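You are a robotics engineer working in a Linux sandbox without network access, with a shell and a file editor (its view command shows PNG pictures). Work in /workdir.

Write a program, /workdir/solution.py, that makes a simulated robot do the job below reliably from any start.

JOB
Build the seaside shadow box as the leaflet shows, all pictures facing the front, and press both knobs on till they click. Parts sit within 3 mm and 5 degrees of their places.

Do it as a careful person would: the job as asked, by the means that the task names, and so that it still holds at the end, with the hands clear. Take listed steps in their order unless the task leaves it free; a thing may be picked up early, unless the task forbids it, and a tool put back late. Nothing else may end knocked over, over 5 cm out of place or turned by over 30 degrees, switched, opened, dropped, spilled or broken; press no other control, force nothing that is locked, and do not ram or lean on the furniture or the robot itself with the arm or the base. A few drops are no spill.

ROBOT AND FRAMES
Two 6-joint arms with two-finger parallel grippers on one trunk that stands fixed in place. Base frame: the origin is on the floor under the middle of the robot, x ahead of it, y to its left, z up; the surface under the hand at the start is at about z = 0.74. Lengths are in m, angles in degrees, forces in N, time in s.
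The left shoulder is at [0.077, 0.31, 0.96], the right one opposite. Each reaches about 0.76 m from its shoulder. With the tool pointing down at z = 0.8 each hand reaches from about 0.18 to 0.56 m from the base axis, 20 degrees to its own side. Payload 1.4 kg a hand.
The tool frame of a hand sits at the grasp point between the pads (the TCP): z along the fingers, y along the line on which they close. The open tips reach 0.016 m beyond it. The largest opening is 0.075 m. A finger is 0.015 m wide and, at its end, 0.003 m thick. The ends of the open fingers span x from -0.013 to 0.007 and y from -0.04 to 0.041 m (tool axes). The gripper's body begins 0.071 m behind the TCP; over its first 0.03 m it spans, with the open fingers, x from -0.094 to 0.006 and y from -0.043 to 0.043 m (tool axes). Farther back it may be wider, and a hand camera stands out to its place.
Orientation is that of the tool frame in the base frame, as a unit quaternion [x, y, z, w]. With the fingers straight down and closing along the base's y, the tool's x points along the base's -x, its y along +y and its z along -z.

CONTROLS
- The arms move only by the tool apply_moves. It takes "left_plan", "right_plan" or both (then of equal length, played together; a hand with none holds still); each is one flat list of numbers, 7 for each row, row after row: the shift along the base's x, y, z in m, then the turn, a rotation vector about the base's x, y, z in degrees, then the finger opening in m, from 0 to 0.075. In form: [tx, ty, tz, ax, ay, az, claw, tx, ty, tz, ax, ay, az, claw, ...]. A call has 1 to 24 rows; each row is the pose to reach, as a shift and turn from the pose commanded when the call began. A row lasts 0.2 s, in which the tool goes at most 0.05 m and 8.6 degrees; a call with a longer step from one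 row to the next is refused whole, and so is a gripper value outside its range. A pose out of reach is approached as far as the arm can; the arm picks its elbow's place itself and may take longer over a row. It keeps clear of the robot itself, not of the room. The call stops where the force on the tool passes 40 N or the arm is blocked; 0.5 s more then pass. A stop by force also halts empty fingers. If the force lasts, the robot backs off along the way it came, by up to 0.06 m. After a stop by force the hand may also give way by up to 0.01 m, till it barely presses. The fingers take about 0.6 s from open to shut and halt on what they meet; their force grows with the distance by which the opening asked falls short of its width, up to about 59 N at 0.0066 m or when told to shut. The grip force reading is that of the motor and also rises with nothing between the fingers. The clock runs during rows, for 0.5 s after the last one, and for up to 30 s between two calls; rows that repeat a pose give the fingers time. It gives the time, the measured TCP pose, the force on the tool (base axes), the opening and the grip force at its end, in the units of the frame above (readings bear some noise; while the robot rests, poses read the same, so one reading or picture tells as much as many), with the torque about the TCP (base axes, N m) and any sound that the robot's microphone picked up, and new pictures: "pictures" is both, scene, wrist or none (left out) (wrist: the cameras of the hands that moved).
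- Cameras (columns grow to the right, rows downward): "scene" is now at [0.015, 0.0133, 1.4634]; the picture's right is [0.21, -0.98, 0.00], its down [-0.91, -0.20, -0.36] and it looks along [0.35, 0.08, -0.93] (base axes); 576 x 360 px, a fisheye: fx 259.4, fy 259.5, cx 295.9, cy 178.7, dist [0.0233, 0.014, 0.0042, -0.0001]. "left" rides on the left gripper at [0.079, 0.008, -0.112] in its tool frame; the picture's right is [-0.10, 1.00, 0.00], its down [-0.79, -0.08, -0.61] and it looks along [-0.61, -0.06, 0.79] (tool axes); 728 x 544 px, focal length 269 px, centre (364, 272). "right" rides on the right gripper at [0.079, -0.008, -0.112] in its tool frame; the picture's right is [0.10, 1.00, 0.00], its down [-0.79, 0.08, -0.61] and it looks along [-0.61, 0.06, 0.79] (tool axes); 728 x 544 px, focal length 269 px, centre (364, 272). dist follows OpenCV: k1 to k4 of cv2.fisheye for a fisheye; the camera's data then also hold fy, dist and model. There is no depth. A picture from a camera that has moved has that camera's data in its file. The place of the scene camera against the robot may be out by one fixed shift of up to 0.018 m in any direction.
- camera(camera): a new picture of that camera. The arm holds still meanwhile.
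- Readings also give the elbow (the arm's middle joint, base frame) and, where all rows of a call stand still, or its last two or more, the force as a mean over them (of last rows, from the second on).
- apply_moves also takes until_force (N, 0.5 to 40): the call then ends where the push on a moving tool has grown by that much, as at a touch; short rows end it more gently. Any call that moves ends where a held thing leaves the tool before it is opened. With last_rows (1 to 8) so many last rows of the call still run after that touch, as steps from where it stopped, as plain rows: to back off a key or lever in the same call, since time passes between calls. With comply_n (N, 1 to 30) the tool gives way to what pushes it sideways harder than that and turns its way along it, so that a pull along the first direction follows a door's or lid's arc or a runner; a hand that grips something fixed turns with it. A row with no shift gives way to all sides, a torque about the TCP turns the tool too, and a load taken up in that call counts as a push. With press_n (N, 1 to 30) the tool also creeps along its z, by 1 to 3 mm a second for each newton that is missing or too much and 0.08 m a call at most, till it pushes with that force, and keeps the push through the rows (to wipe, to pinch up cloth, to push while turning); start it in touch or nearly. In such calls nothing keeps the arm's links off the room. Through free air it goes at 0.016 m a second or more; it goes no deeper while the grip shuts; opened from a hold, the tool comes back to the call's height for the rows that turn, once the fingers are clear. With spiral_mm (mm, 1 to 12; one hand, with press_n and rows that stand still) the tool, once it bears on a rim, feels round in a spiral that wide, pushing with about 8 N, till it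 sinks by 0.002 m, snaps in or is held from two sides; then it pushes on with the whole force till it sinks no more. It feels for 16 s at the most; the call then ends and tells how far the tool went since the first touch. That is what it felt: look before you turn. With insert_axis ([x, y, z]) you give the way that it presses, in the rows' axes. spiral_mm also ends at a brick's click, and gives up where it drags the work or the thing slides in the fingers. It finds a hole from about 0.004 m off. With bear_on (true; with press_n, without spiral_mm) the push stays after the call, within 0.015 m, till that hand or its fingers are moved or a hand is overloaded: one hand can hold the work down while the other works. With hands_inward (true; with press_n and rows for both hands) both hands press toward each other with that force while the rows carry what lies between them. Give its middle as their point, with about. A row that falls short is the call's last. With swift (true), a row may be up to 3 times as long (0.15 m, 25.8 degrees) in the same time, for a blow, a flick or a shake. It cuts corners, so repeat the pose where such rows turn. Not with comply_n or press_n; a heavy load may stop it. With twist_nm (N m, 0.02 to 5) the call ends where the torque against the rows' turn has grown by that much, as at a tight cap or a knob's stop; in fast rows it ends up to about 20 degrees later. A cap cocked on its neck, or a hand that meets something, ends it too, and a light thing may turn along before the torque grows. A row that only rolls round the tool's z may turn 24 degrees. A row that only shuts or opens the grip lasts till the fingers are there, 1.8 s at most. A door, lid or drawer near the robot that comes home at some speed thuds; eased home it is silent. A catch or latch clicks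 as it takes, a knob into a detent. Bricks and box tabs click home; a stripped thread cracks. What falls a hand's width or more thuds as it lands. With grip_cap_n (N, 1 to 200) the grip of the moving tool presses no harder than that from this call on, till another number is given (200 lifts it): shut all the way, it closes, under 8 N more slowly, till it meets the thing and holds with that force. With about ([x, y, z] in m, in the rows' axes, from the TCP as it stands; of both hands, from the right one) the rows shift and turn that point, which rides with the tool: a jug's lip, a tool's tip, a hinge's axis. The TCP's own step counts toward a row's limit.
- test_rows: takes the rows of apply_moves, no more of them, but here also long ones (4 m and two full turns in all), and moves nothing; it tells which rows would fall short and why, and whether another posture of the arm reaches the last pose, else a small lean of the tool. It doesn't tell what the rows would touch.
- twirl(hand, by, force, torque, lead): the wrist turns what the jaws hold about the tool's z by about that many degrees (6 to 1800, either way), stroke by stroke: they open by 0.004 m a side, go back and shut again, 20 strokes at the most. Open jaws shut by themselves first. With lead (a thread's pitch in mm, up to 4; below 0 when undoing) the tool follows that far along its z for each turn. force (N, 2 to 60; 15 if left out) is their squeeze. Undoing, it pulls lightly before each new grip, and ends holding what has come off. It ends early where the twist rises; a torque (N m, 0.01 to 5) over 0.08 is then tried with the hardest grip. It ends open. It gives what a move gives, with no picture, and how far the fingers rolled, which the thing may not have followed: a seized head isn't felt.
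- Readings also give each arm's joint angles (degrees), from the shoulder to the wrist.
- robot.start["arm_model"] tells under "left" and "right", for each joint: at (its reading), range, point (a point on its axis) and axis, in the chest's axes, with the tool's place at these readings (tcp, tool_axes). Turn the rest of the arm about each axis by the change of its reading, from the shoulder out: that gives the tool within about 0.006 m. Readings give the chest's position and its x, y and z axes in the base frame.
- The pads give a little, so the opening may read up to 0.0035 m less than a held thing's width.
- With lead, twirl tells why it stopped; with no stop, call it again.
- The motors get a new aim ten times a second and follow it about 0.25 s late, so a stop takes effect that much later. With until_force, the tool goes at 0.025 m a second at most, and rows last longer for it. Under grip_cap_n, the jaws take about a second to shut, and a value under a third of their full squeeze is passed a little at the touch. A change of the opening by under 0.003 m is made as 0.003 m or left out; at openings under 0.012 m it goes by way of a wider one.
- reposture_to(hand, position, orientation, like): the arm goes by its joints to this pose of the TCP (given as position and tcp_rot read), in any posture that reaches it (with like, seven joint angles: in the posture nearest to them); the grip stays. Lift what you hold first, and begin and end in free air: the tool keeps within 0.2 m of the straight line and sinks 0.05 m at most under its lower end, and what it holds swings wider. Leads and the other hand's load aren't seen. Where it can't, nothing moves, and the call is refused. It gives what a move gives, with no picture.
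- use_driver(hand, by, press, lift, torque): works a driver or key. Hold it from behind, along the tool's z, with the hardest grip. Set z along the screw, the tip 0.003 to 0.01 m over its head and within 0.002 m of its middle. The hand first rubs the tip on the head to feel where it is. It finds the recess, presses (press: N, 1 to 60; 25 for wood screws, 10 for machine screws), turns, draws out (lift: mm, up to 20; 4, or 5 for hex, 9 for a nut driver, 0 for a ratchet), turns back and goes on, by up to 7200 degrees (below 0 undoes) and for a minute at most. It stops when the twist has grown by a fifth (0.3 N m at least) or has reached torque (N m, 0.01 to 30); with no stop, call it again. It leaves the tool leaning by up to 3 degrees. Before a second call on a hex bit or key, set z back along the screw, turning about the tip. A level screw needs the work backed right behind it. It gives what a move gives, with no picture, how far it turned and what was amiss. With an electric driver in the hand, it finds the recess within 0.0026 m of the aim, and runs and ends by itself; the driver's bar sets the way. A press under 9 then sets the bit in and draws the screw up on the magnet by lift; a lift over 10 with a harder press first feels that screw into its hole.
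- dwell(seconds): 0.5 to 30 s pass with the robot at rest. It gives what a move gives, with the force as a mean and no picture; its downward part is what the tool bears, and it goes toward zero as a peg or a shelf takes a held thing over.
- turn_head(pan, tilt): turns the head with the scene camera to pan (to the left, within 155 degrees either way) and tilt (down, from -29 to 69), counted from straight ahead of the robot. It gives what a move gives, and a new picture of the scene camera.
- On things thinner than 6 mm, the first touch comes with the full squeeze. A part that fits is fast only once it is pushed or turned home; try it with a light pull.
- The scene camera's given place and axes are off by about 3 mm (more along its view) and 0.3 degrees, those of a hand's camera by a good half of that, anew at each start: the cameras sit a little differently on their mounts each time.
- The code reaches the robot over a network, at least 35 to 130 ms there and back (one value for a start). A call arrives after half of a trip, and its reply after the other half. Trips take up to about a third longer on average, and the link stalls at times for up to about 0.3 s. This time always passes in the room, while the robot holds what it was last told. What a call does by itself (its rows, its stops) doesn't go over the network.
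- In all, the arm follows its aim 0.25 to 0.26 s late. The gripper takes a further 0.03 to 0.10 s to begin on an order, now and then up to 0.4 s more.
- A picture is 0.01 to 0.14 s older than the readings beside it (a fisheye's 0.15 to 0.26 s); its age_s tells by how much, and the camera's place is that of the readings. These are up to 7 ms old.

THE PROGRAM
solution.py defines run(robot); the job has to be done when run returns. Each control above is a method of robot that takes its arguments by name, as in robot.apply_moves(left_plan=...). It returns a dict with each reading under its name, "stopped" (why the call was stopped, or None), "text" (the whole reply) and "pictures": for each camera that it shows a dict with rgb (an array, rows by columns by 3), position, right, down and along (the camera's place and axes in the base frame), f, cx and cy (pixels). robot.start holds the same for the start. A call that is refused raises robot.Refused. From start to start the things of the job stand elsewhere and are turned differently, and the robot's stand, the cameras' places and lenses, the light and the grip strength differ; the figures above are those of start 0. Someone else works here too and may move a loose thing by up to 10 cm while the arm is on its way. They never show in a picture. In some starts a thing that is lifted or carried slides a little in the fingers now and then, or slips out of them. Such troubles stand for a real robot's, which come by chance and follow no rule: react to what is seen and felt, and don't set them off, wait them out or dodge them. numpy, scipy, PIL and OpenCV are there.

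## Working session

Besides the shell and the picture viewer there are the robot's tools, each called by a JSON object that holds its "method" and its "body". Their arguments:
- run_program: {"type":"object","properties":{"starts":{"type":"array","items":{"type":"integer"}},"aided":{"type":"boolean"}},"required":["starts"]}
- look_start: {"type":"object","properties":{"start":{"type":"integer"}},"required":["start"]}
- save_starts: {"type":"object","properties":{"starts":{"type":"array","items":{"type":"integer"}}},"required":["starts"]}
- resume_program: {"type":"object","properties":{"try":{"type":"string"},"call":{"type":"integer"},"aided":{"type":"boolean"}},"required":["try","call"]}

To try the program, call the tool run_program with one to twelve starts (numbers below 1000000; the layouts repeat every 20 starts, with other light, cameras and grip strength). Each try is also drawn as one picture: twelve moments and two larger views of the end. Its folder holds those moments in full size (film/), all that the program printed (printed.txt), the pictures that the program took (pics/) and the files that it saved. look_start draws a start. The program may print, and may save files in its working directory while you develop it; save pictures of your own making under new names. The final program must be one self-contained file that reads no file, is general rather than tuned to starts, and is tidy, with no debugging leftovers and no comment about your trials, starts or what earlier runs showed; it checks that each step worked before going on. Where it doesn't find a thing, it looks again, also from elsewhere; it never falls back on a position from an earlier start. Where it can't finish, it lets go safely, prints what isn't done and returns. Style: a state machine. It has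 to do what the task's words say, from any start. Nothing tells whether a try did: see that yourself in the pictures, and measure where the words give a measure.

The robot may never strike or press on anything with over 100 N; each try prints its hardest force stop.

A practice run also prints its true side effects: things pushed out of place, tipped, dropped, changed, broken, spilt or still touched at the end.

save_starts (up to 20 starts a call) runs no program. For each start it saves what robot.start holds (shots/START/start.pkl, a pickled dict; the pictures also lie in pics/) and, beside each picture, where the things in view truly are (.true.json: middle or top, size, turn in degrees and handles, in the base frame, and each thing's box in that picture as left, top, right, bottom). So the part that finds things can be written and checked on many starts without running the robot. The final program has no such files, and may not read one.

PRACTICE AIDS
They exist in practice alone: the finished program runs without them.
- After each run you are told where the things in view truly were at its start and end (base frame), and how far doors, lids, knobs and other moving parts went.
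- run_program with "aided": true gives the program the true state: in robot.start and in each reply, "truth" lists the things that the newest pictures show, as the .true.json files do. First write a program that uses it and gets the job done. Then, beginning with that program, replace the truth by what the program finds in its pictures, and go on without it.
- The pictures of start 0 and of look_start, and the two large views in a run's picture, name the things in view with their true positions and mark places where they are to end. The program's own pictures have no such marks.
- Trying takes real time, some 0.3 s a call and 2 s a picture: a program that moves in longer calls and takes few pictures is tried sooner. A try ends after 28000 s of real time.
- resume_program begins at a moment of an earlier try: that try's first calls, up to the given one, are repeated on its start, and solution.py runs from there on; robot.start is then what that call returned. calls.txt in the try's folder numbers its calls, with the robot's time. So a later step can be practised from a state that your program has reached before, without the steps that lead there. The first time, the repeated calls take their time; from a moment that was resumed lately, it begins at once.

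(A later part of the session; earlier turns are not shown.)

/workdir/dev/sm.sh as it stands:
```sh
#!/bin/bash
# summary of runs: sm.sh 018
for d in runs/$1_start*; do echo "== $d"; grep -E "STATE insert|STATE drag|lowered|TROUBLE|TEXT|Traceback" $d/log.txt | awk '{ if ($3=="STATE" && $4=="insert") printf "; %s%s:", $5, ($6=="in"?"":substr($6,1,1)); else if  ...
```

{"method": "run_program", "body": {"starts": [81,83,84,85,87,88,89,91,92,96,97,99], "aided": true}}

```text
start 81: the program ran to its end; ended at 1116 s after 564 calls; force stops 0; side effects: none; picture: runs/039_start81/film.png
truly, at the start (base frame, m): shadow box frame middle [0.527, -0.14, 0.8], turned -23.0 degrees; surf cutout middle [0.389, 0.238, 0.76], turned -92.0 degrees; beach hut cutout middle [0.384, 0.091, 0.77], turned -92.0 degrees; boat cutout middle [0.439, 0.09, 0.778], turned -92.0 degrees; wave cutout middle [0.444, 0.237, 0.765], turned -92.0 degrees; pier cutout middle [0.504, 0.248, 0.778], turned -92.0 degrees; lighthouse cutout middle [0.499, 0.078, 0.791], turned -92.0 degrees; big wheel cutout middle [0.502, 0.158, 0.791], turned -92.0 degrees; striped side panel middle [0.579, 0.236, 0.792], turned -92.0 degrees; striped side panel middle [0.575, 0.104, 0.792], turned -92.0 degrees; sky panel middle [0.594, -0.396, 0.792], turned -83.0 degrees; clear pane middle [0.539, -0.402, 0.792], turned -83.0 degrees; top frame middle [0.409, -0.392, 0.769], turned -29.0 degrees; corner knob middle [0.411, -0.553, 0.756], turned -83.0 degrees; corner knob middle [0.459, -0.538, 0.756], turned 110.0 degrees; panel board middle [0.483, -0.439, 0.75], turned -83.0 degrees
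truly, at the end (base frame, m): shadow box frame middle [0.395, -0.049, 0.8], turned 0.0 degrees; surf cutout middle [0.395, -0.085, 0.766], turned 0.0 degrees; beach hut cutout middle [0.359, -0.066, 0.776], turned 0.0 degrees; boat cutout middle [0.433, -0.066, 0.784], turned 0.0 degrees; wave cutout middle [0.395, -0.048, 0.771], turned 0.0 degrees; pier cutout middle [0.363, -0.03, 0.784], turned 0.0 degrees; lighthouse cutout middle [0.443, -0.029, 0.797], turned 0.0 degrees; big wheel cutout middle [0.399, -0.012, 0.797], turned 0.0 degrees; striped side panel middle [0.477, -0.05, 0.798], turned -90.0 degrees; striped side panel middle [0.313, -0.05, 0.798], turned -90.0 degrees; sky panel middle [0.395, 0.007, 0.798], turned 0.0 degrees; clear pane middle [0.395, -0.106, 0.798], turned 0.0 degrees; top frame middle [0.395, -0.049, 0.858], turned 0.0 degrees; corner knob middle [0.314, -0.104, 0.859], turned 9.0 degrees; panel board middle [0.483, -0.439, 0.75], turned -83.0 degrees
The shadow box is built, and both knobs have clicked.
left: 0 real 1569 s

start 83: the program ran to its end; ended at 1133 s after 539 calls; force stops 0; side effects: none; picture: runs/039_start83/film.png
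truly, at the start (base frame, m): shadow box frame middle [0.444, -0.122, 0.8], turned -64.0 degrees; surf cutout middle [0.292, 0.251, 0.76], turned -89.0 degrees; beach hut cutout middle [0.295, 0.104, 0.77], turned -89.0 degrees; boat cutout middle [0.35, 0.105, 0.778], turned -89.0 degrees; wave cutout middle [0.347, 0.252, 0.765], turned -89.0 degrees; pier cutout middle [0.407, 0.266, 0.778], turned -89.0 degrees; lighthouse cutout middle [0.41, 0.096, 0.791], turned -89.0 degrees; big wheel cutout middle [0.409, 0.176, 0.791], turned -89.0 degrees; striped side panel middle [0.482, 0.259, 0.792], turned -89.0 degrees; striped side panel middle [0.485, 0.127, 0.792], turned -89.0 degrees; sky panel middle [0.474, -0.415, 0.792], turned -92.0 degrees; clear pane middle [0.419, -0.413, 0.792], turned -92.0 degrees; top frame middle [0.26, -0.4, 0.768], turned -23.0 degrees; corner knob middle [0.297, -0.55, 0.756], turned 101.0 degrees; corner knob middle [0.349, -0.563, 0.756], turned 125.0 degrees; panel board middle [0.358, -0.441, 0.75], turned -92.0 degrees
truly, at the end (base frame, m): shadow box frame middle [0.317, -0.067, 0.8], turned -1.0 degrees; surf cutout middle [0.317, -0.103, 0.766], turned -1.0 degrees; beach hut cutout middle [0.281, -0.083, 0.776], turned 0.0 degrees; boat cutout middle [0.355, -0.084, 0.784], turned -1.0 degrees; wave cutout middle [0.317, -0.066, 0.771], turned -1.0 degrees; pier cutout middle [0.285, -0.047, 0.784], turned -1.0 degrees; lighthouse cutout middle [0.365, -0.046, 0.797], turned 0.0 degrees; big wheel cutout middle [0.322, -0.03, 0.797], turned -1.0 degrees; striped side panel middle [0.399, -0.068, 0.798], turned -91.0 degrees; striped side panel middle [0.234, -0.066, 0.798], turned -91.0 degrees; sky panel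 middle [0.318, -0.011, 0.798], turned -1.0 degrees; clear pane middle [0.317, -0.123, 0.798], turned -1.0 degrees; top frame middle [0.317, -0.066, 0.858], turned -1.0 degrees; corner knob middle [0.236, -0.12, 0.859], turned 160.0 degrees; corner knob middle [0.398, -0.013, 0.859], turned 35.0 degrees; panel board middle [0.358, -0.441, 0.75], turned -92.0 degrees
The shadow box is built, and both knobs have clicked.
left: 0 real 1565 s

start 84: the program ran to its end; ended at 1223 s after 569 calls; force stops 0; side effects: none; picture: runs/039_start84/film.png
truly, at the start (base frame, m): shadow box frame middle [0.462, 0.087, 0.8], turned -83.0 degrees; surf cutout middle [0.344, 0.413, 0.76], turned -91.0 degrees; beach hut cutout middle [0.341, 0.266, 0.77], turned -91.0 degrees; boat cutout middle [0.396, 0.265, 0.778], turned -91.0 degrees; wave cutout middle [0.399, 0.412, 0.765], turned -91.0 degrees; pier cutout middle [0.46, 0.423, 0.778], turned -91.0 degrees; lighthouse cutout middle [0.456, 0.253, 0.791], turned -91.0 degrees; big wheel cutout middle [0.458, 0.333, 0.791], turned -91.0 degrees; striped side panel middle [0.534, 0.413, 0.792], turned -91.0 degrees; striped side panel middle [0.532, 0.281, 0.792], turned -91.0 degrees; sky panel middle [0.52, -0.203, 0.792], turned -91.0 degrees; clear pane middle [0.465, -0.201, 0.792], turned -91.0 degrees; top frame middle [0.298, -0.136, 0.764], turned -105.0 degrees; corner knob middle [0.318, -0.333, 0.756], turned -91.0 degrees; corner knob middle [0.383, -0.335, 0.756], turned -91.0 degrees; panel board middle [0.405, -0.23, 0.75], turned -91.0 degrees
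truly, at the end (base frame, m): shadow box frame middle [0.365, 0.063, 0.8], turned -113.0 degrees; surf cutout middle [0.332, 0.077, 0.766], turned -113.0 degrees; beach hut cutout middle [0.363, 0.103, 0.776], turned -112.0 degrees; boat cutout middle [0.335, 0.034, 0.784], turned -113.0 degrees; wave cutout middle [0.366, 0.063, 0.771], turned -113.0 degrees; pier cutout middle [0.394, 0.085, 0.784], turned -113.0 degrees; lighthouse cutout middle [0.366, 0.011, 0.797], turned -113.0 degrees; big wheel cutout middle [0.397, 0.045, 0.797], turned -113.0 degrees; striped side panel middle [0.334, -0.013, 0.798], turned 158.0 degrees; striped side panel middle [0.397, 0.139, 0.798], turned -23.0 degrees; sky panel middle [0.416, 0.041, 0.798], turned -113.0 degrees; clear pane middle [0.313, 0.085, 0.798], turned -113.0 degrees; top frame middle [0.365, 0.063, 0.858], turned -113.0 degrees; corner knob middle [0.384, -0.033, 0.859], turned 36.0 degrees; corner knob middle [0.345, 0.158, 0.859], turned 36.0 degrees; red tape gun middle [0.449, -0.578, 0.769], turned 0.0 degrees
truly, parts that move: brown carton left bottom flap turns from 90 (shut) to 0 (open) degrees: 0 at the start, 0 to 0 on the way, 0 at the end
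The shadow box is built, and both knobs have clicked.
left: 0 real 1697 s

start 85: the program ran to its end; ended at 1278 s after 600 calls; force stops 0; side effects: none; picture: runs/039_start85/film.png
truly, at the start (base frame, m): shadow box frame middle [0.423, -0.071, 0.8], turned 174.0 degrees; surf cutout middle [0.279, 0.316, 0.76], turned -91.0 degrees; beach hut cutout middle [0.277, 0.169, 0.77], turned -91.0 degrees; boat cutout middle [0.332, 0.168, 0.778], turned -91.0 degrees; wave cutout middle [0.334, 0.315, 0.765], turned -91.0 degrees; pier cutout middle [0.394, 0.328, 0.778], turned -91.0 degrees; lighthouse cutout middle [0.392, 0.158, 0.791], turned -91.0 degrees; big wheel cutout middle [0.393, 0.238, 0.791], turned -91.0 degrees; striped side panel middle [0.469, 0.318, 0.792], turned -91.0 degrees; striped side panel middle [0.467, 0.186, 0.792], turned -91.0 degrees; sky panel middle [0.501, -0.283, 0.792], turned -84.0 degrees; clear pane middle [0.447, -0.289, 0.792], turned -84.0 degrees; top frame middle [0.251, -0.322, 0.763], turned 96.0 degrees; corner knob middle [0.304, -0.456, 0.756], turned -33.0 degrees; corner knob middle [0.38, -0.431, 0.756], turned -84.0 degrees; panel board middle [0.39, -0.324, 0.75], turned -84.0 degrees
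truly, at the end (base frame, m): shadow box frame middle [0.342, -0.034, 0.8], turned -142.0 degrees; surf cutout middle [0.32, -0.006, 0.766], turned -142.0 degrees; beach hut cutout middle [0.36, 0.001, 0.776], turned -142.0 degrees; boat cutout middle [0.302, -0.044, 0.784], turned -142.0 degrees; wave cutout middle [0.343, -0.035, 0.771], turned -142.0 degrees; pier cutout middle [0.379, -0.03, 0.784], turned -142.0 degrees; lighthouse cutout middle [0.317, -0.081, 0.797], turned -142.0 degrees; big wheel cutout middle [0.362, -0.066, 0.797], turned -142.0 degrees; striped side panel middle [0.277, -0.085, 0.798], turned 128.0 degrees; striped side panel middle [0.407, 0.016, 0.798], turned -52.0 degrees; sky panel middle [0.377, -0.078, 0.798], turned -142.0 degrees; clear pane middle [0.307, 0.01, 0.798], turned -142.0 degrees; top frame middle [0.342, -0.034, 0.858], turned -142.0 degrees; corner knob middle [0.312, -0.127, 0.859], turned 81.0 degrees; corner knob middle [0.372, 0.058, 0.859], turned 44.0 degrees; panel board middle [0.39, -0.324, 0.75], turned -84.0 degrees
Trouble: the back knob is not in sight.
The shadow box is built, and both knobs have clicked.
left: 0 real 1744 s

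start 87: the program ran to its end; ended at 1174 s after 570 calls; force stops 0; side effects: none; picture: runs/039_start87/film.png
truly, at the start (base frame, m): shadow box frame middle [0.385, -0.056, 0.8], turned 139.0 degrees; surf cutout middle [0.233, 0.314, 0.76], turned -87.0 degrees; beach hut cutout middle [0.24, 0.167, 0.77], turned -87.0 degrees; boat cutout middle [0.295, 0.17, 0.778], turned -87.0 degrees; wave cutout middle [0.288, 0.316, 0.765], turned -87.0 degrees; pier cutout middle [0.347, 0.332, 0.778], turned -87.0 degrees; lighthouse cutout middle [0.355, 0.162, 0.791], turned -87.0 degrees; big wheel cutout middle [0.351, 0.242, 0.791], turned -87.0 degrees; striped side panel middle [0.422, 0.327, 0.792], turned -87.0 degrees; striped side panel middle [0.429, 0.195, 0.792], turned -87.0 degrees; sky panel middle [0.433, -0.337, 0.792], turned -83.0 degrees; clear pane middle [0.379, -0.343, 0.792], turned -83.0 degrees; top frame middle [0.238, -0.275, 0.761], turned 172.0 degrees; cutout board middle [0.341, 0.257, 0.75], turned -87.0 degrees; shadow box leaflet middle [0.617, -0.035, 0.873], turned -88.0 degrees; panel board middle [0.323, -0.38, 0.75], turned -83.0 degrees
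truly, at the end (base frame, m): shadow box frame middle [0.316, -0.017, 0.8], turned 37.0 degrees; surf cutout middle [0.337, -0.046, 0.766], turned 37.0 degrees; beach hut cutout middle [0.298, -0.052, 0.776], turned 37.0 degrees; boat cutout middle [0.356, -0.007, 0.784], turned 37.0 degrees; wave cutout middle [0.315, -0.016, 0.771], turned 37.0 degrees; pier cutout middle [0.279, -0.021, 0.784], turned 37.0 degrees; lighthouse cutout middle [0.341, 0.029, 0.797], turned 37.0 degrees; big wheel cutout middle [0.296, 0.015, 0.797], turned 37.0 degrees; striped side panel middle [0.381, 0.033, 0.798], turned 127.0 degrees; striped side panel middle [0.25, -0.067, 0.798], turned -53.0 degrees; sky panel middle [0.282, 0.028, 0.798], turned 37.0 degrees; clear pane middle [0.349, -0.062, 0.798], turned 37.0 degrees; top frame middle [0.315, -0.017, 0.858], turned -143.0 degrees; corner knob middle [0.284, -0.109, 0.859], turned 64.0 degrees; corner knob middle [0.347, 0.075, 0.859], turned 74.0 degrees; panel board middle [0.323, -0.38, 0.75], turned -83.0 degrees
The shadow box is built, and both knobs have clicked.
left: 0 real 1666 s

start 88: the program ran to its end; ended at 1077 s after 543 calls; force stops 0; side effects: none; picture: runs/039_start88/film.png
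truly, at the start (base frame, m): shadow box frame middle [0.475, 0.075, 0.8], turned -93.0 degrees; surf cutout middle [0.331, 0.394, 0.76], turned -92.0 degrees; beach hut cutout middle [0.326, 0.247, 0.77], turned -92.0 degrees; boat cutout middle [0.381, 0.245, 0.778], turned -92.0 degrees; wave cutout middle [0.386, 0.392, 0.765], turned -92.0 degrees; pier cutout middle [0.447, 0.403, 0.778], turned -92.0 degrees; lighthouse cutout middle [0.44, 0.233, 0.791], turned -92.0 degrees; big wheel cutout middle [0.443, 0.313, 0.791], turned -92.0 degrees; striped side panel middle [0.522, 0.391, 0.792], turned -92.0 degrees; striped side panel middle [0.516, 0.259, 0.792], turned -92.0 degrees; sky panel middle [0.557, -0.224, 0.792], turned -91.0 degrees; clear pane middle [0.502, -0.223, 0.792], turned -91.0 degrees; top frame middle [0.36, -0.192, 0.769], turned 129.0 degrees; corner knob middle [0.355, -0.356, 0.756], turned -91.0 degrees; corner knob middle [0.515, -0.339, 0.756], turned -171.0 degrees; panel board middle [0.442, -0.252, 0.75], turned -91.0 degrees
truly, at the end (base frame, m): shadow box frame middle [0.345, 0.061, 0.8], turned -90.0 degrees; surf cutout middle [0.309, 0.06, 0.766], turned -90.0 degrees; beach hut cutout middle [0.328, 0.096, 0.776], turned -89.0 degrees; boat cutout middle [0.328, 0.022, 0.784], turned -89.0 degrees; wave cutout middle [0.346, 0.061, 0.771], turned -90.0 degrees; pier cutout middle [0.364, 0.093, 0.784], turned -90.0 degrees; lighthouse cutout middle [0.367, 0.013, 0.797], turned -90.0 degrees; big wheel cutout middle [0.382, 0.057, 0.797], turned -90.0 degrees; striped side panel middle [0.345, -0.021, 0.798], turned -180.0 degrees; striped side panel middle [0.345, 0.143, 0.798], turned 0.0 degrees; sky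 panel middle [0.401, 0.061, 0.798], turned -90.0 degrees; clear pane middle [0.288, 0.06, 0.798], turned -90.0 degrees; top frame middle [0.346, 0.061, 0.858], turned -90.0 degrees; corner knob middle [0.29, 0.141, 0.859], turned -60.0 degrees; corner knob middle [0.4, -0.02, 0.859], turned 39.0 degrees; red tape gun middle [0.449, -0.578, 0.769], turned 0.0 degrees
truly, parts that move: brown carton left bottom flap turns from 90 (shut) to 0 (open) degrees: 0 at the start, 0 to 0 on the way, 0 at the end
The shadow box is built, and both knobs have clicked.
left: 0 real 1612 s

start 89: the program ran to its end; ended at 1159 s after 550 calls; force stops 0; side effects: none; picture: runs/039_start89/film.png
truly, at the start (base frame, m): shadow box frame middle [0.456, -0.014, 0.8], turned -132.0 degrees; surf cutout middle [0.33, 0.399, 0.76], turned -89.0 degrees; beach hut cutout middle [0.332, 0.252, 0.77], turned -89.0 degrees; boat cutout middle [0.387, 0.253, 0.778], turned -89.0 degrees; wave cutout middle [0.385, 0.4, 0.765], turned -89.0 degrees; pier cutout middle [0.445, 0.413, 0.778], turned -89.0 degrees; lighthouse cutout middle [0.447, 0.243, 0.791], turned -89.0 degrees; big wheel cutout middle [0.446, 0.323, 0.791], turned -89.0 degrees; striped side panel middle [0.52, 0.405, 0.792], turned -89.0 degrees; striped side panel middle [0.522, 0.273, 0.792], turned -89.0 degrees; sky panel middle [0.538, -0.291, 0.792], turned -92.0 degrees; clear pane middle [0.483, -0.289, 0.792], turned -92.0 degrees; top frame middle [0.351, -0.222, 0.761], turned -179.0 degrees; corner knob middle [0.313, -0.416, 0.756], turned 60.0 degrees; corner knob middle [0.48, -0.417, 0.756], turned 9.0 degrees; cutout board middle [0.436, 0.338, 0.75], turned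 -89.0 degrees
truly, at the end (base frame, m): shadow box frame middle [0.388, 0.014, 0.8], turned -134.0 degrees; surf cutout middle [0.363, 0.039, 0.766], turned -134.0 degrees; beach hut cutout middle [0.401, 0.051, 0.776], turned -134.0 degrees; boat cutout middle [0.349, -0.002, 0.784], turned -134.0 degrees; wave cutout middle [0.389, 0.013, 0.771], turned -134.0 degrees; pier cutout middle [0.424, 0.023, 0.784], turned -134.0 degrees; lighthouse cutout middle [0.37, -0.035, 0.797], turned -134.0 degrees; big wheel cutout middle [0.412, -0.015, 0.797], turned -135.0 degrees; striped side panel middle [0.331, -0.046, 0.798], turned 136.0 degrees; striped side panel middle [0.446, 0.072, 0.798], turned -45.0 degrees; sky panel middle [0.428, -0.026, 0.798], turned -134.0 degrees; clear pane middle [0.348, 0.053, 0.798], turned -134.0 degrees; top frame middle [0.389, 0.014, 0.858], turned -134.0 degrees; corner knob middle [0.405, 0.109, 0.859], turned -133.0 degrees; corner knob middle [0.371, -0.082, 0.859], turned -95.0 degrees; cutout board middle [0.436, 0.338, 0.75], turned -89.0 degrees
The shadow box is built, and both knobs have clicked.
left: 0 real 1635 s

start 91: the program ran to its end; ended at 1198 s after 569 calls; force stops 0; side effects: none; picture: runs/039_start91/film.png
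truly, at the start (base frame, m): shadow box frame middle [0.479, -0.038, 0.8], turned -143.0 degrees; surf cutout middle [0.331, 0.301, 0.76], turned -86.0 degrees; beach hut cutout middle [0.342, 0.155, 0.77], turned -86.0 degrees; boat cutout middle [0.397, 0.159, 0.778], turned -86.0 degrees; wave cutout middle [0.386, 0.305, 0.765], turned -86.0 degrees; pier cutout middle [0.445, 0.323, 0.778], turned -86.0 degrees; lighthouse cutout middle [0.458, 0.153, 0.791], turned -86.0 degrees; big wheel cutout middle [0.452, 0.233, 0.791], turned -86.0 degrees; striped side panel middle [0.521, 0.319, 0.792], turned -86.0 degrees; striped side panel middle [0.53, 0.188, 0.792], turned -86.0 degrees; sky panel middle [0.55, -0.315, 0.792], turned -88.0 degrees; clear pane middle [0.495, -0.317, 0.792], turned -88.0 degrees; top frame middle [0.368, -0.277, 0.767], turned 148.0 degrees; corner knob middle [0.383, -0.443, 0.756], turned 168.0 degrees; corner knob middle [0.525, -0.453, 0.756], turned 142.0 degrees; cutout board middle [0.441, 0.247, 0.75], turned -86.0 degrees
truly, at the end (base frame, m): shadow box frame middle [0.377, -0.031, 0.8], turned -142.0 degrees; surf cutout middle [0.355, -0.002, 0.766], turned -142.0 degrees; beach hut cutout middle [0.395, 0.005, 0.776], turned -142.0 degrees; boat cutout middle [0.337, -0.04, 0.784], turned -142.0 degrees; wave cutout middle [0.378, -0.031, 0.771], turned -142.0 degrees; pier cutout middle [0.414, -0.026, 0.784], turned -142.0 degrees; lighthouse cutout middle [0.352, -0.077, 0.797], turned -142.0 degrees; big wheel cutout middle [0.397, -0.062, 0.797], turned -142.0 degrees; striped side panel middle [0.312, -0.081, 0.798], turned 128.0 degrees; striped side panel middle [0.442, 0.02, 0.798], turned -52.0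 degrees; sky panel middle [0.411, -0.075, 0.798], turned -142.0 degrees; clear pane middle [0.342, 0.014, 0.798], turned -142.0 degrees; top frame middle [0.377, -0.031, 0.858], turned -142.0 degrees; corner knob middle [0.347, -0.123, 0.859], turned -95.0 degrees; panel board middle [0.436, -0.349, 0.75], turned -88.0 degrees; red tape gun middle [0.449, -0.678, 0.769], turned 0.0 degrees
The shadow box is built, and both knobs have clicked.
left: 0 real 1735 s

start 92: the program ran to its end; ended at 1125 s after 533 calls; force stops 0; side effects: none; picture: runs/039_start92/film.png
truly, at the start (base frame, m): shadow box frame middle [0.496, -0.003, 0.8], turned -161.0 degrees; surf cutout middle [0.34, 0.369, 0.76], turned -88.0 degrees; beach hut cutout middle [0.345, 0.222, 0.77], turned -88.0 degrees; boat cutout middle [0.4, 0.224, 0.778], turned -88.0 degrees; wave cutout middle [0.395, 0.371, 0.765], turned -88.0 degrees; pier cutout middle [0.455, 0.386, 0.778], turned -88.0 degrees; lighthouse cutout middle [0.461, 0.216, 0.791], turned -88.0 degrees; big wheel cutout middle [0.458, 0.296, 0.791], turned -88.0 degrees; striped side panel middle [0.53, 0.38, 0.792], turned -88.0 degrees; striped side panel middle [0.535, 0.248, 0.792], turned -88.0 degrees; sky panel middle [0.531, -0.314, 0.792], turned -93.0 degrees; clear pane middle [0.476, -0.311, 0.792], turned -93.0 degrees; top frame middle [0.316, -0.233, 0.765], turned 9.0 degrees; corner knob middle [0.323, -0.437, 0.756], turned -93.0 degrees; corner knob middle [0.372, -0.457, 0.756], turned -25.0 degrees; panel board middle [0.414, -0.337, 0.75], turned -93.0 degrees
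truly, at the end (base frame, m): shadow box frame middle [0.38, -0.013, 0.8], turned -128.0 degrees; surf cutout middle [0.352, 0.01, 0.766], turned -128.0 degrees; beach hut cutout middle [0.389, 0.026, 0.776], turned -128.0 degrees; boat cutout middle [0.343, -0.032, 0.784], turned -129.0 degrees; wave cutout middle [0.381, -0.013, 0.771], turned -128.0 degrees; pier cutout middle [0.415, 0.001, 0.784], turned -128.0 degrees; lighthouse cutout middle [0.367, -0.063, 0.797], turned -128.0 degrees; big wheel cutout middle [0.407, -0.038, 0.797], turned -128.0 degrees; striped side panel middle [0.329, -0.077, 0.798], turned 142.0 degrees; striped side panel middle [0.431, 0.052, 0.798], turned -38.0 degrees; sky panel middle [0.424, -0.047, 0.798], turned -128.0 degrees; clear pane middle [0.336, 0.022, 0.798], turned -128.0 degrees; top frame middle [0.38, -0.013, 0.858], turned 52.0 degrees; corner knob middle [0.373, -0.11, 0.859], turned 47.0 degrees; panel board middle [0.414, -0.337, 0.75], turned -93.0 degrees; cutout board middle [0.447, 0.311, 0.75], turned -88.0 degrees
The shadow box is built, and both knobs have clicked.
left: 0 real 1613 s

start 96: the program ran to its end; ended at 1213 s after 585 calls; force stops 0; side effects: none; picture: runs/039_start96/film.png
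truly, at the start (base frame, m): shadow box frame middle [0.494, -0.031, 0.8], turned -92.0 degrees; surf cutout middle [0.339, 0.337, 0.76], turned -94.0 degrees; beach hut cutout middle [0.328, 0.191, 0.77], turned -94.0 degrees; boat cutout middle [0.383, 0.187, 0.778], turned -94.0 degrees; wave cutout middle [0.393, 0.333, 0.765], turned -94.0 degrees; pier cutout middle [0.454, 0.342, 0.778], turned -94.0 degrees; lighthouse cutout middle [0.442, 0.173, 0.791], turned -94.0 degrees; big wheel cutout middle [0.448, 0.252, 0.791], turned -94.0 degrees; striped side panel middle [0.528, 0.328, 0.792], turned -94.0 degrees; striped side panel middle [0.519, 0.196, 0.792], turned -94.0 degrees; sky panel middle [0.531, -0.339, 0.792], turned -93.0 degrees; clear pane middle [0.476, -0.337, 0.792], turned -93.0 degrees; top frame middle [0.356, -0.332, 0.77], turned -93.0 degrees; corner knob middle [0.381, -0.448, 0.756], turned 53.0 degrees; corner knob middle [0.425, -0.452, 0.756], turned -111.0 degrees; cutout board middle [0.439, 0.268, 0.75], turned -94.0 degrees
truly, at the end (base frame, m): shadow box frame middle [0.364, -0.016, 0.8], turned -120.0 degrees; surf cutout middle [0.332, 0.001, 0.766], turned -120.0 degrees; beach hut cutout middle [0.367, 0.024, 0.776], turned -120.0 degrees; boat cutout middle [0.33, -0.041, 0.784], turned -120.0 degrees; wave cutout middle [0.364, -0.017, 0.771], turned -120.0 degrees; pier cutout middle [0.396, 0.002, 0.784], turned -120.0 degrees; lighthouse cutout middle [0.358, -0.068, 0.797], turned -120.0 degrees; big wheel cutout middle [0.394, -0.038, 0.797], turned -120.0 degrees; striped side panel middle [0.323, -0.088, 0.798], turned 150.0 degrees; striped side panel middle [0.405, 0.055, 0.798], turned -30.0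 degrees; sky panel middle [0.412, -0.044, 0.798], turned -120.0 degrees; clear pane middle [0.315, 0.012, 0.798], turned -120.0 degrees; top frame middle [0.364, -0.016, 0.858], turned 60.0 degrees; corner knob middle [0.371, -0.113, 0.859], turned 143.0 degrees; corner knob middle [0.356, 0.081, 0.859], turned -21.0 degrees; panel board middle [0.415, -0.364, 0.75], turned -93.0 degrees
The shadow box is built, and both knobs have clicked.
left: 0 real 1688 s

start 97: the program ran to its end; ended at 1159 s after 572 calls; force stops 0; side effects: none; picture: runs/039_start97/film.png
truly, at the start (base frame, m): shadow box frame middle [0.458, -0.071, 0.8], turned -119.0 degrees; surf cutout middle [0.334, 0.277, 0.76], turned -96.0 degrees; beach hut cutout middle [0.319, 0.131, 0.77], turned -96.0 degrees; boat cutout middle [0.374, 0.125, 0.778], turned -96.0 degrees; wave cutout middle [0.389, 0.272, 0.765], turned -96.0 degrees; pier cutout middle [0.45, 0.279, 0.778], turned -96.0 degrees; lighthouse cutout middle [0.433, 0.109, 0.791], turned -96.0 degrees; big wheel cutout middle [0.441, 0.189, 0.791], turned -96.0 degrees; striped side panel middle [0.523, 0.262, 0.792], turned -96.0 degrees; striped side panel middle [0.51, 0.131, 0.792], turned -96.0 degrees; sky panel middle [0.528, -0.359, 0.792], turned -85.0 degrees; clear pane middle [0.473, -0.363, 0.792], turned -85.0 degrees; top frame middle [0.336, -0.359, 0.77], turned -120.0 degrees; corner knob middle [0.451, -0.494, 0.756], turned -152.0 degrees; corner knob middle [0.521, -0.501, 0.756], turned 177.0 degrees; panel board middle [0.416, -0.398, 0.75], turned -85.0 degrees
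truly, at the end (base frame, m): shadow box frame middle [0.353, -0.06, 0.8], turned -129.0 degrees; surf cutout middle [0.325, -0.038, 0.766], turned -128.0 degrees; beach hut cutout middle [0.362, -0.021, 0.776], turned -128.0 degrees; boat cutout middle [0.316, -0.079, 0.784], turned -128.0 degrees; wave cutout middle [0.354, -0.061, 0.771], turned -128.0 degrees; pier cutout middle [0.388, -0.047, 0.784], turned -129.0 degrees; lighthouse cutout middle [0.339, -0.111, 0.797], turned -129.0 degrees; big wheel cutout middle [0.379, -0.087, 0.797], turned -129.0 degrees; striped side panel middle [0.301, -0.125, 0.798], turned 141.0 degrees; striped side panel middle [0.404, 0.004, 0.798], turned -39.0 degrees; sky panel middle [0.396, -0.095, 0.798], turned -129.0 degrees; clear pane middle [0.308, -0.025, 0.798], turned -129.0 degrees; top frame middle [0.353, -0.061, 0.858], turned -129.0 degrees; corner knob middle [0.345, -0.157, 0.859], turned 48.0 degrees; panel board middle [0.416, -0.398, 0.75], turned -85.0 degrees; red tape gun middle [0.449, -0.727, 0.769], turned 0.0 degrees
The shadow box is built, and both knobs have clicked.
left: 0 real 1699 s

start 99: the program ran to its end; ended at 1258 s after 639 calls; force stops 0; side effects: none; picture: runs/039_start99/film.png
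truly, at the start (base frame, m): shadow box frame middle [0.584, 0.058, 0.8], turned -89.0 degrees; surf cutout middle [0.393, 0.392, 0.76], turned -90.0 degrees; beach hut cutout middle [0.392, 0.245, 0.77], turned -90.0 degrees; boat cutout middle [0.447, 0.245, 0.778], turned -90.0 degrees; wave cutout middle [0.448, 0.392, 0.765], turned -90.0 degrees; pier cutout middle [0.508, 0.405, 0.778], turned -90.0 degrees; lighthouse cutout middle [0.507, 0.235, 0.791], turned -90.0 degrees; big wheel cutout middle [0.508, 0.315, 0.791], turned -90.0 degrees; striped side panel middle [0.583, 0.396, 0.792], turned -90.0 degrees; striped side panel middle [0.582, 0.264, 0.792], turned -90.0 degrees; sky panel middle [0.575, -0.235, 0.792], turned -92.0 degrees; clear pane middle [0.52, -0.233, 0.792], turned -92.0 degrees; top frame middle [0.384, -0.154, 0.761], turned 173.0 degrees; corner knob middle [0.43, -0.354, 0.756], turned 103.0 degrees; corner knob middle [0.52, -0.37, 0.756], turned -56.0 degrees; panel board middle [0.459, -0.261, 0.75], turned -92.0 degrees
truly, at the end (base frame, m): shadow box frame middle [0.377, 0.032, 0.8], turned -91.0 degrees; surf cutout middle [0.341, 0.033, 0.766], turned -91.0 degrees; wave cutout middle [0.378, 0.032, 0.771], turned -91.0 degrees; pier cutout middle [0.397, 0.063, 0.784], turned -91.0 degrees; lighthouse cutout middle [0.398, -0.017, 0.797], turned -91.0 degrees; big wheel cutout middle [0.414, 0.027, 0.797], turned -91.0 degrees; striped side panel middle [0.379, 0.114, 0.798], turned -1.0 degrees; sky panel middle [0.433, 0.03, 0.798], turned -91.0 degrees; clear pane middle [0.321, 0.032, 0.798], turned -91.0 degrees; top frame middle [0.378, 0.032, 0.858], turned -91.0 degrees; corner knob middle [0.324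, 0.113, 0.859], turned -137.0 degrees; panel board middle [0.433, -0.262, 0.75], turned -92.0 degrees; cutout board middle [0.499, 0.327, 0.75], turned -91.0 degrees; red tape gun middle [0.499, -0.628, 0.769], turned 0.0 degrees
Trouble: the right arm was stopped: stopped in row 8 (right hand): the held thing left the tool; the commanded pose is now the measured one.
The shadow box is built, and both knobs have clicked.
left: 0 real 1822 s
```

```bash
cd /workdir; ls runs/039_start99 | head; bash dev/sm.sh 039; python3 dev/wl.py 039
```

```text
calls.txt
film
film.png
log.txt
pics
printed.txt
snaps.pkl
solution.py
== runs/039_start81
 [drag]; surf: 0.2; beachh: 0.0; boat: 0.5; wave: -0.1; pier: 0.3; lighthouse: 0.3; bigw: -0.8 [drag]; lefts: 0.5; rights: -0.9; sky: 0.8; pane: 1.1; topf: 0.9; frontk: 0.4 snap; backk: 0.5 snap
 564 1569 END todo []
== runs/039_start83
 [drag]; surf: 0.2; beachh: 0.4; boat: 1.2; wave: 1.0; pier: 0.3; lighthouse: 1.1; bigw: 1.3; lefts: 1.0; rights: -0.1; sky: 0.5; pane: 0.4; topf: 0.3; frontk: 1.1 snap; backk: 2.0 snap
 539 1565 END todo []
== runs/039_start84
 [drag] [drag]; surf: 0.9; beachh: 1.0; boat: 0.7; wave: 0.3; pier: 1.0; lighthouse: 1.5; bigw: 5.4 0.2; lefts: 0.6; rights: 0.9; sky: 0.0; pane: 1.3; topf: 0.0; frontk: 1.6 snap; backk: 2.3 snap
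 569 1697 END todo []
== runs/039_start85
 [drag]; surf: 0.5; beachh: 0.5; boat: 0.1; wave: 0.3; pier: 0.4; lighthouse: 0.5; bigw: -0.0; bigw: 0.3; lefts: 0.6; rights: 0.6; sky: 0.5; pane: 0.7; topf: 1.2; frontk: 0.8 snap !T@561; backk: -0.8 snap
 600 1744 END todo []
== runs/039_start87
 [drag]; surf: 0.4; beachh: 0.4; boat: 0.7; wave: 0.1; pier: 0.0; lighthouse: 0.3; bigw: 0.5; bigw: 0.3; lefts: 0.7; rights: -0.4; sky: 1.1; pane: -0.1; topf: 0.5; frontk: 0.3 snap; backk: 1.8 snap
 570 1666 END todo []
== runs/039_start88
 [drag]; surf: 1.0; beachh: 0.8; boat: 0.6; wave: 0.1; pier: 0.8; lighthouse: 0.9; bigw: 0.4; lefts: 0.6; rights: -0.3; sky: -0.2; pane: 0.5; topf: 0.0; frontk: 1.2 snap; backk: 1.6 snap
 543 1612 END todo []
== runs/039_start89
 [drag]; surf: 0.6; beachh: 0.1; boat: 0.5; wave: 0.4; pier: -0.2; lighthouse: 1.8; bigw: 0.1; lefts: -0.6; rights: 0.5; sky: 0.1; pane: 1.4; topf: 0.6; frontk: 0.9 snap; backk: 1.4 snap
 550 1635 END todo []
== runs/039_start91
 [drag]; surf: 0.8; beachh: 0.5; boat: 0.2; wave: 0.5; pier: 0.3; lighthouse: 1.2; bigw: 1.0; lefts: -0.3; rights: 0.5; sky: -0.4; pane: 0.3; topf: -0.7; frontk: 0.9 snap; backk: 1.1 snap
 569 1735 END todo []
== runs/039_start92
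 [drag]; surf: 0.8; beachh: 0.1; boat: 0.5; wave: 0.3; pier: -0.0; lighthouse: 0.9; bigw: 0.0; lefts: 0.1; rights: 0.1; sky: 0.6; pane: 0.8; topf: 0.5; frontk: 1.8 snap; backk: 0.1 snap
 533 1613 END todo []
== runs/039_start96
 [drag]; surf: 1.5; beachh: 0.5; boat: 1.2; wave: 0.0; pier: -0.3; lighthouse: 1.4; bigw: 0.3; lefts: 0.7; rights: 0.9; sky: 0.1; pane: 1.6; topf: 0.0; frontk: 1.3 snap; backk: 1.2 snap
 585 1688 END todo []
== runs/039_start97
 [drag]; surf: 1.0; beachh: 0.8; boat: -0.3; wave: -0.4; pier: -0.1; lighthouse: 0.6; bigw: 0.6; lefts: -0.2; rights: 0.4; sky: -0.3; pane: 0.3; topf: -0.2; frontk: 1.6 snap; backk: 0.9 snap
 572 1699 END todo []
== runs/039_start99
 [drag]; surf: 1.6; beachh: 1.1; boat: 0.8; wave: 0.4; pier: 0.3; lighthouse: 0.8; bigw: -0.2 [drag]; lefts: -0.2; rights: -0.1 [drag]; sky: -0.1; pane: 1.1 txt@512 !T@513; topf: 0.2; frontk: 1.5 snap; backk: 2.7 snap [drag]
 639 1822 END todo []
039_start81 [y0.1 z-0.8 l-0.0 w-0.3 j-0.1 ->0.0] R-0.0 R-0.5
039_start83 [y0.0 z-0.4 l0.1 w0.1 j0.1 ->0.0] R0.0 R-0.5
039_start84 [y-0.1 z0.0 l0.1 w0.2 j0.1 ->0.1] R-0.1 R-0.1
039_start85 [y0.0 z0.0 l0.0 w0.0 j-0.6 ->5.1] [y0.0 z0.2 l0.2 w0.3 j0.1 ->0.2] R0.4 R0.0
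039_start87 [y-0.2 z0.4 l1.1 w-0.7 j-0.4 ->1.1] R1.2 [y0.0 z-0.8 l1.1 w0.2 j0.3 ->1.1] R0.7 R-0.6
039_start88 [y0.1 z-0.7 l0.1 w-0.3 j-0.2 ->0.0] R-0.1 R-0.0
039_start89 [y-0.0 z0.2 l-0.1 w-0.1 j-0.5 ->0.0] R0.1 R-0.1
039_start91 [y0.0 z0.5 l0.1 w-0.1 j0.3 ->0.1] R0.1 R-0.0
039_start92 [y0.0 z0.3 l0.2 w0.2 j-0.1 ->0.3] R0.1 R-0.1
039_start96 [y-0.1 z0.1 l0.0 w0.0 j0.0 ->0.1] R0.1 R-0.3
039_start97 [y0.0 z0.1 l0.1 w0.3 j-0.2 ->0.2] R0.3 R-0.1
039_start99 [y0.1 z-0.7 l0.2 w0.0 j-0.0 ->0.2] R0.0 R-0.1
```

```bash
cd /workdir; python3 dev/fin.py $(ls runs | grep ^039) 2>&1 | awk '/^==/{print;next} /^\{/{next} {l=$0; gsub(/[][]/," ",l); n=split(substr(l,18),a," "); if (sqrt(a[1]^2+a[2]^2+a[3]^2)>1.6||a[4]>1) print}'
```

```text
== 039_start81
lighthouse        [-0.  -1.   1.5  0. ] mean [-0.  -0.6  1.5  0. ] max tilt 0.0
front knob        [-0.5 -0.5  1.7  0. ] mean [-0.5 -0.5  1.7  0. ] max tilt 0.0
== 039_start83
surf              [0.6 0.  1.5 0. ] mean [-0.1 -0.2  1.5  0. ] max tilt 0.0
pier              [-0.3  0.5  1.5  0. ] mean [-0.3 -0.   1.5  0. ] max tilt 0.0
lighthouse        [-0.4  0.8  1.5  0. ] mean [-0.4  0.3  1.5  0. ] max tilt 0.0
top frame         [-0.   1.   1.3  0. ] mean [-0.   0.1  1.3  0. ] max tilt 0.0
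front knob        [0.4 0.1 1.7 0. ] mean [ 0.5 -0.7  1.7  0. ] max tilt 0.0
== 039_start84
pier              [ 0.4 -0.9  1.5  0. ] mean [0.3 0.  1.5 0. ] max tilt 0.0
lighthouse        [-0.5  0.3  1.5  0. ] mean [-0.1 -0.   1.5  0. ] max tilt 0.0
front knob        [ 0.9 -1.   1.7  0. ] mean [ 0.9 -1.   1.7  0. ] max tilt 0.0
== 039_start85
beach huts        [0.3 0.5 1.5 0. ] mean [0.2 0.3 1.5 0. ] max tilt 0.0
pier              [0.4 0.6 1.5 0. ] mean [-0.   0.3  1.5  0. ] max tilt 0.0
lighthouse        [0.6 0.7 1.5 0. ] mean [0.5 0.7 1.5 0. ] max tilt 0.0
big wheel         [-0.1  0.6  1.5  0. ] mean [0.  0.4 1.5 0.2] max tilt 5.0
front knob        [0.2 0.5 1.7 0. ] mean [0.2 0.5 1.7 0. ] max tilt 0.0
== 039_start87
surf              [-0.7  0.2  1.5  0. ] mean [-0.7  0.2  1.5  0. ] max tilt 0.0
beach huts        [ 0.6 -0.1  1.5  0. ] mean [ 0.6 -0.1  1.5  0. ] max tilt 0.0
lighthouse        [-0.4  0.7  1.5  0. ] mean [-0.4  0.7  1.5  0. ] max tilt 0.0
big wheel         [-0.7  0.6  1.5  0. ] mean [-0.7  0.4  1.5  0.2] max tilt 2.0
top frame         [-0.8  0.6  1.3  0. ] mean [-0.8  0.6  1.3  0. ] max tilt 0.0
front knob        [-0.4  0.3  1.7  0. ] mean [-0.4  0.3  1.7  0. ] max tilt 0.0
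== 039_start88
surf              [1.  0.  1.5 0. ] mean [0.9 0.4 1.5 0. ] max tilt 0.0
beach huts        [1.  0.  1.5 0. ] mean [-0.  -0.2  1.5  0. ] max tilt 0.0
lighthouse        [0.  1.  1.5 0. ] mean [0.  1.  1.5 0. ] max tilt 0.0
front knob        [ 0.5 -0.5  1.7  0. ] mean [ 0.5 -0.5  1.7  0. ] max tilt 0.0
== 039_start89
surf              [-0.6  0.7  1.5  0. ] mean [-1.2  0.1  1.5  0. ] max tilt 0.0
beach huts        [0.4 0.7 1.5 0. ] mean [-0.3  0.1  1.5  0. ] max tilt 0.0
pier              [0.5 0.7 1.5 0. ] mean [-0.1  0.1  1.5  0. ] max tilt 0.0
left side panel   [0.4 1.4 1.  0. ] mean [-0.1  0.7  1.   0. ] max tilt 0.0
top frame         [-0.7  0.7  1.3  0. ] mean [-1.   0.4  1.3  0. ] max tilt 0.0
front knob        [0.4 0.7 1.7 0. ] mean [0.4 0.7 1.7 0. ] max tilt 0.0
== 039_start91
surf              [-0.5 -0.4  1.5  0. ] mean [-0.2 -0.   1.5  0. ] max tilt 0.0
big wheel         [-0.7 -0.2  1.5  0. ] mean [-0.1 -0.1  1.5  0. ] max tilt 0.0
front knob        [-0.4 -0.3  1.7  0. ] mean [-0.4 -0.3  1.7  0. ] max tilt 0.0
== 039_start92
surf              [-0.9 -0.2  1.5  0. ] mean [-0.9 -0.2  1.5  0. ] max tilt 0.0
pier              [-0.6 -0.   1.5  0. ] mean [-0.4 -0.2  1.5  0. ] max tilt 0.0
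lighthouse        [-0.6 -0.4  1.5  0. ] mean [-0.6 -0.4  1.5  0. ] max tilt 0.0
big wheel         [-0.9 -0.3  1.5  0. ] mean [-0.7 -0.5  1.5  0. ] max tilt 0.0
front knob        [-0.2  0.3  1.7  0. ] mean [-0.2  0.3  1.7  0. ] max tilt 0.0
== 039_start96
surf              [ 1.3 -0.2  1.5  0. ] mean [0.6 0.3 1.5 0. ] max tilt 0.0
front knob        [ 0.5 -0.9  1.7  0. ] mean [ 0.5 -0.9  1.7  0. ] max tilt 0.0
== 039_start97
surf              [0.5 0.4 1.5 0. ] mean [-0.2  0.   1.5  0. ] max tilt 0.0
big wheel         [0.6 0.2 1.5 0. ] mean [-0.2  0.3  1.5  0. ] max tilt 0.0
pane              [ 1.1 -0.6  1.   0. ] mean [ 1.1 -0.6  1.   0. ] max tilt 0.0
top frame         [0.8 0.6 1.3 0. ] mean [0.8 0.6 1.3 0. ] max tilt 0.0
== 039_start99
pier              [0.7 0.5 1.5 0. ] mean [-0.2  0.1  1.5  0. ] max tilt 0.0
lighthouse        [0.6 0.9 1.5 0. ] mean [-0.3  0.6  1.5  0. ] max tilt 0.0
top frame         [-0.   1.   1.3  0. ] mean [-0.   1.   1.3  0. ] max tilt 0.0
front knob        [0.4 0.1 1.7 0. ] mean [0.4 0.1 1.7 0. ] max tilt 0.0
back knob         [ 0.6 -0.1  1.7  0. ] mean [ 0.6 -0.1  1.7  0. ] max tilt 0.0
```

View /workdir/runs/039_start99/film.png

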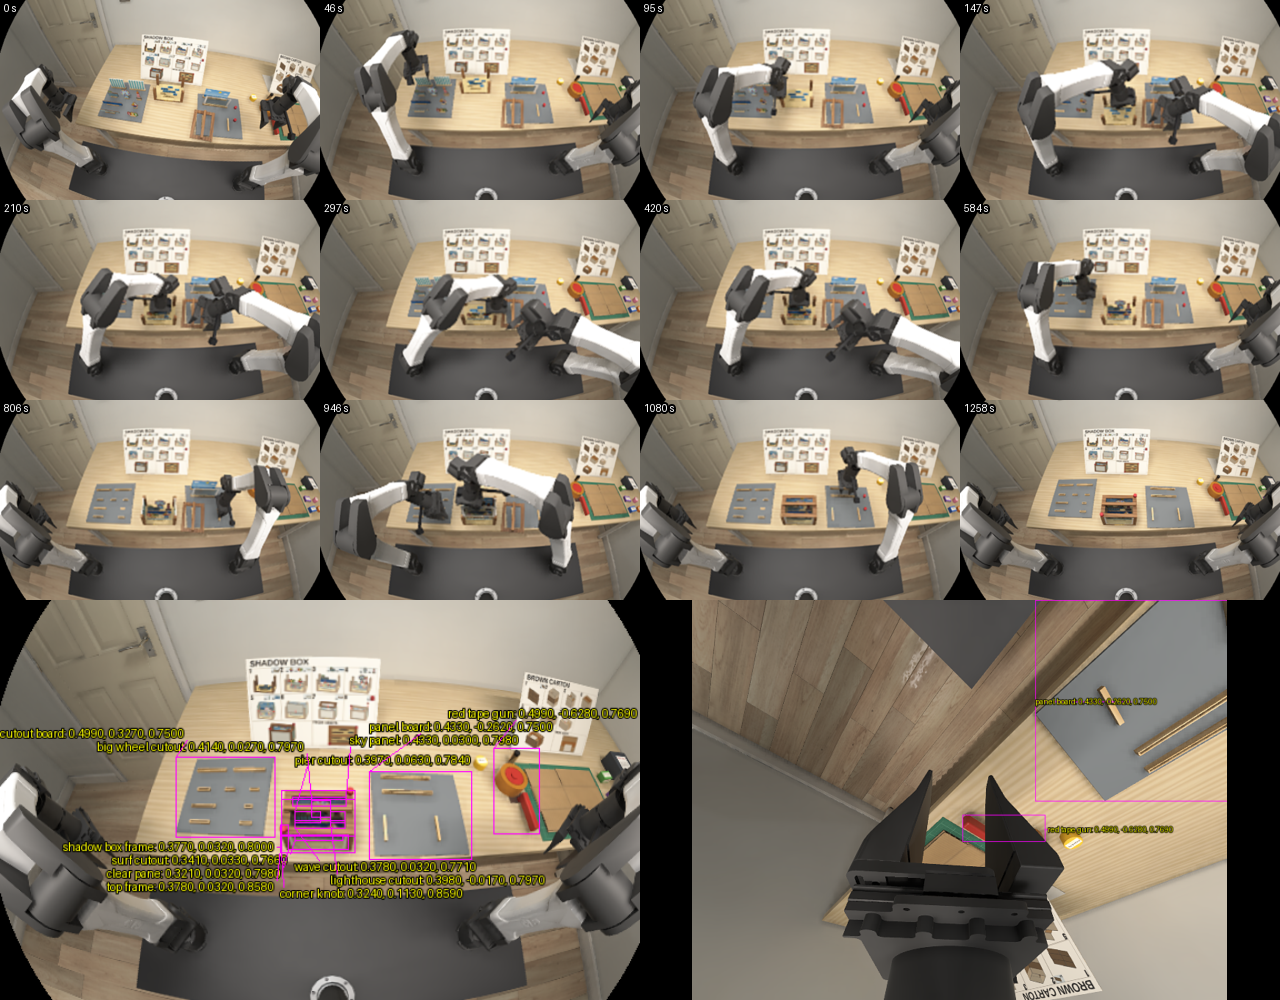

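```bash
cd /workdir; for d in runs/02[4-7]_* runs/03[359]_*; do grep -H "TROUBLE" $d/log.txt | cut -c6-170; done | sed 's/log.txt://; s/; the commanded pose.*//'; ls -d runs/02[4-7]_* runs/03[359]_* | wc -l
```

```text
024_start13/ 573 1599 TROUBLE the pane is not seen in its place
024_start13/ 730 2189 TROUBLE the front knob does not sit right
024_start17/ 548 1752 TROUBLE the pane does not go in
024_start17/ 561 1829 TROUBLE the box is not in sight
024_start17/ 571 1872 TROUBLE the box is not in sight
024_start17/ 581 1916 TROUBLE the box is not in sight
024_start17/ 591 1957 TROUBLE the box is not in sight
024_start17/ 601 2001 TROUBLE the box is not in sight
024_start17/ 729 2530 TROUBLE the pane does not go in
024_start17/ 837 3089 TROUBLE the pane does not go in
024_start18/ 419 1114 TROUBLE the box is not in sight
024_start18/ 437 1267 TROUBLE the box is not in sight
024_start18/ 453 1409 TROUBLE the box is not in sight
024_start18/ 464 1471 TROUBLE the box is not in sight
024_start18/ 473 1528 TROUBLE the box is not in sight
024_start18/ 482 1584 TROUBLE the box is not in sight
024_start18/ 510 1740 TROUBLE the panel board is not in sight
024_start18/ 517 1766 TROUBLE the panel board is not in sight
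024_start9/ 331  900 TROUBLE the fingers closed to 0.0 mm on the lighthouse
024_start9/ 355  951 TROUBLE the fingers closed to 0.0 mm on the lighthouse
026_start19/ 722 2246 TROUBLE the front knob is not seen in its place
026_start19/ 736 2284 TROUBLE the fingers closed to 5.0 mm on the front knob
026_start19/ 755 2331 TROUBLE the fingers closed to 5.0 mm on the front knob
026_start19/ 771 2374 TROUBLE the fingers closed to 5.0 mm on the front knob
026_start19/ 787 2418 TROUBLE the fingers closed to 5.0 mm on the front knob
026_start19/ 804 2461 TROUBLE the fingers closed to 5.0 mm on the front knob
026_start29/ 578 1740 TROUBLE the front knob is not seen in its place
026_start29/ 599 1809 TROUBLE the fingers closed to 0.0 mm on the front knob
026_start29/ 614 1859 TROUBLE the fingers have come down on something by the front knob
026_start29/ 625 1893 TROUBLE the fingers have come down on something by the front knob
026_start29/ 636 1924 TROUBLE the fingers have come down on something by the front knob
026_start29/ 646 1957 TROUBLE the fingers have come down on something by the front knob
026_start36/ 451 1365 TROUBLE the right arm was stopped: stopped in row 4 (right hand): the held thing left the tool
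026_start37/ 128  423 TROUBLE the right arm was stopped: out of reach
026_start37/ 147  519 TROUBLE the right arm was stopped: out of reach
026_start37/ 166  614 TROUBLE the right arm was stopped: out of reach
026_start37/ 347 1175 TROUBLE there is no clear way back for the hands
026_start37/ 410 1332 TROUBLE the big wheel is not seen in its place
026_start38/ 517 1576 TROUBLE the back knob is not seen in its place
026_start38/ 531 1612 TROUBLE the fingers closed to 4.8 mm on the back knob
026_start38/ 548 1651 TROUBLE the fingers closed to 5.1 mm on the back knob
026_start38/ 564 1686 TROUBLE the fingers closed to 5.1 mm on the back knob
026_start38/ 580 1721 TROUBLE the fingers closed to 5.1 mm on the back knob
026_start38/ 595 1757 TROUBLE the fingers closed to 5.1 mm on the back knob
027_start42/ 521 1414 TROUBLE the right arm was stopped: stopped in row 6 (right hand): the held thing left the tool
027_start44/ 498 1458 TROUBLE the box is not in sight
027_start44/ 513 1519 TROUBLE the top frame is not in sight
027_start44/ 524 1553 TROUBLE the top frame is not in sight
027_start44/ 536 1589 TROUBLE the top frame is not in sight
027_start44/ 548 1625 TROUBLE the top frame is not in sight
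027_start44/ 570 1687 TROUBLE the box is not in sight
027_start45/ 473 1438 TROUBLE the right arm was stopped: stopped in row 10 (right hand): the held thing left the tool
027_start47/ 565 1585 TROUBLE the box is not in sight
027_start47/ 584 1664 TROUBLE the right arm was stopped: stopped in row 9 (right hand): the force on the tool passed its limit at 42 N (the readings are from
027_start59/  24   97 TROUBLE the box is not in sight
033_start51/ 287  765 TROUBLE something is in the way of the big wheel
035_start74/ 524 1569 TROUBLE the right arm was stopped: stopped in row 8 (right hand): the held thing left the tool
035_start75/ 536 1610 TROUBLE the right arm was stopped: stopped in row 16 (right hand): the held thing left the tool
039_start85/ 561 1650 TROUBLE the back knob is not in sight
039_start99/ 513 1482 TROUBLE the right arm was stopped: stopped in row 8 (right hand): the held thing left the tool
65
```

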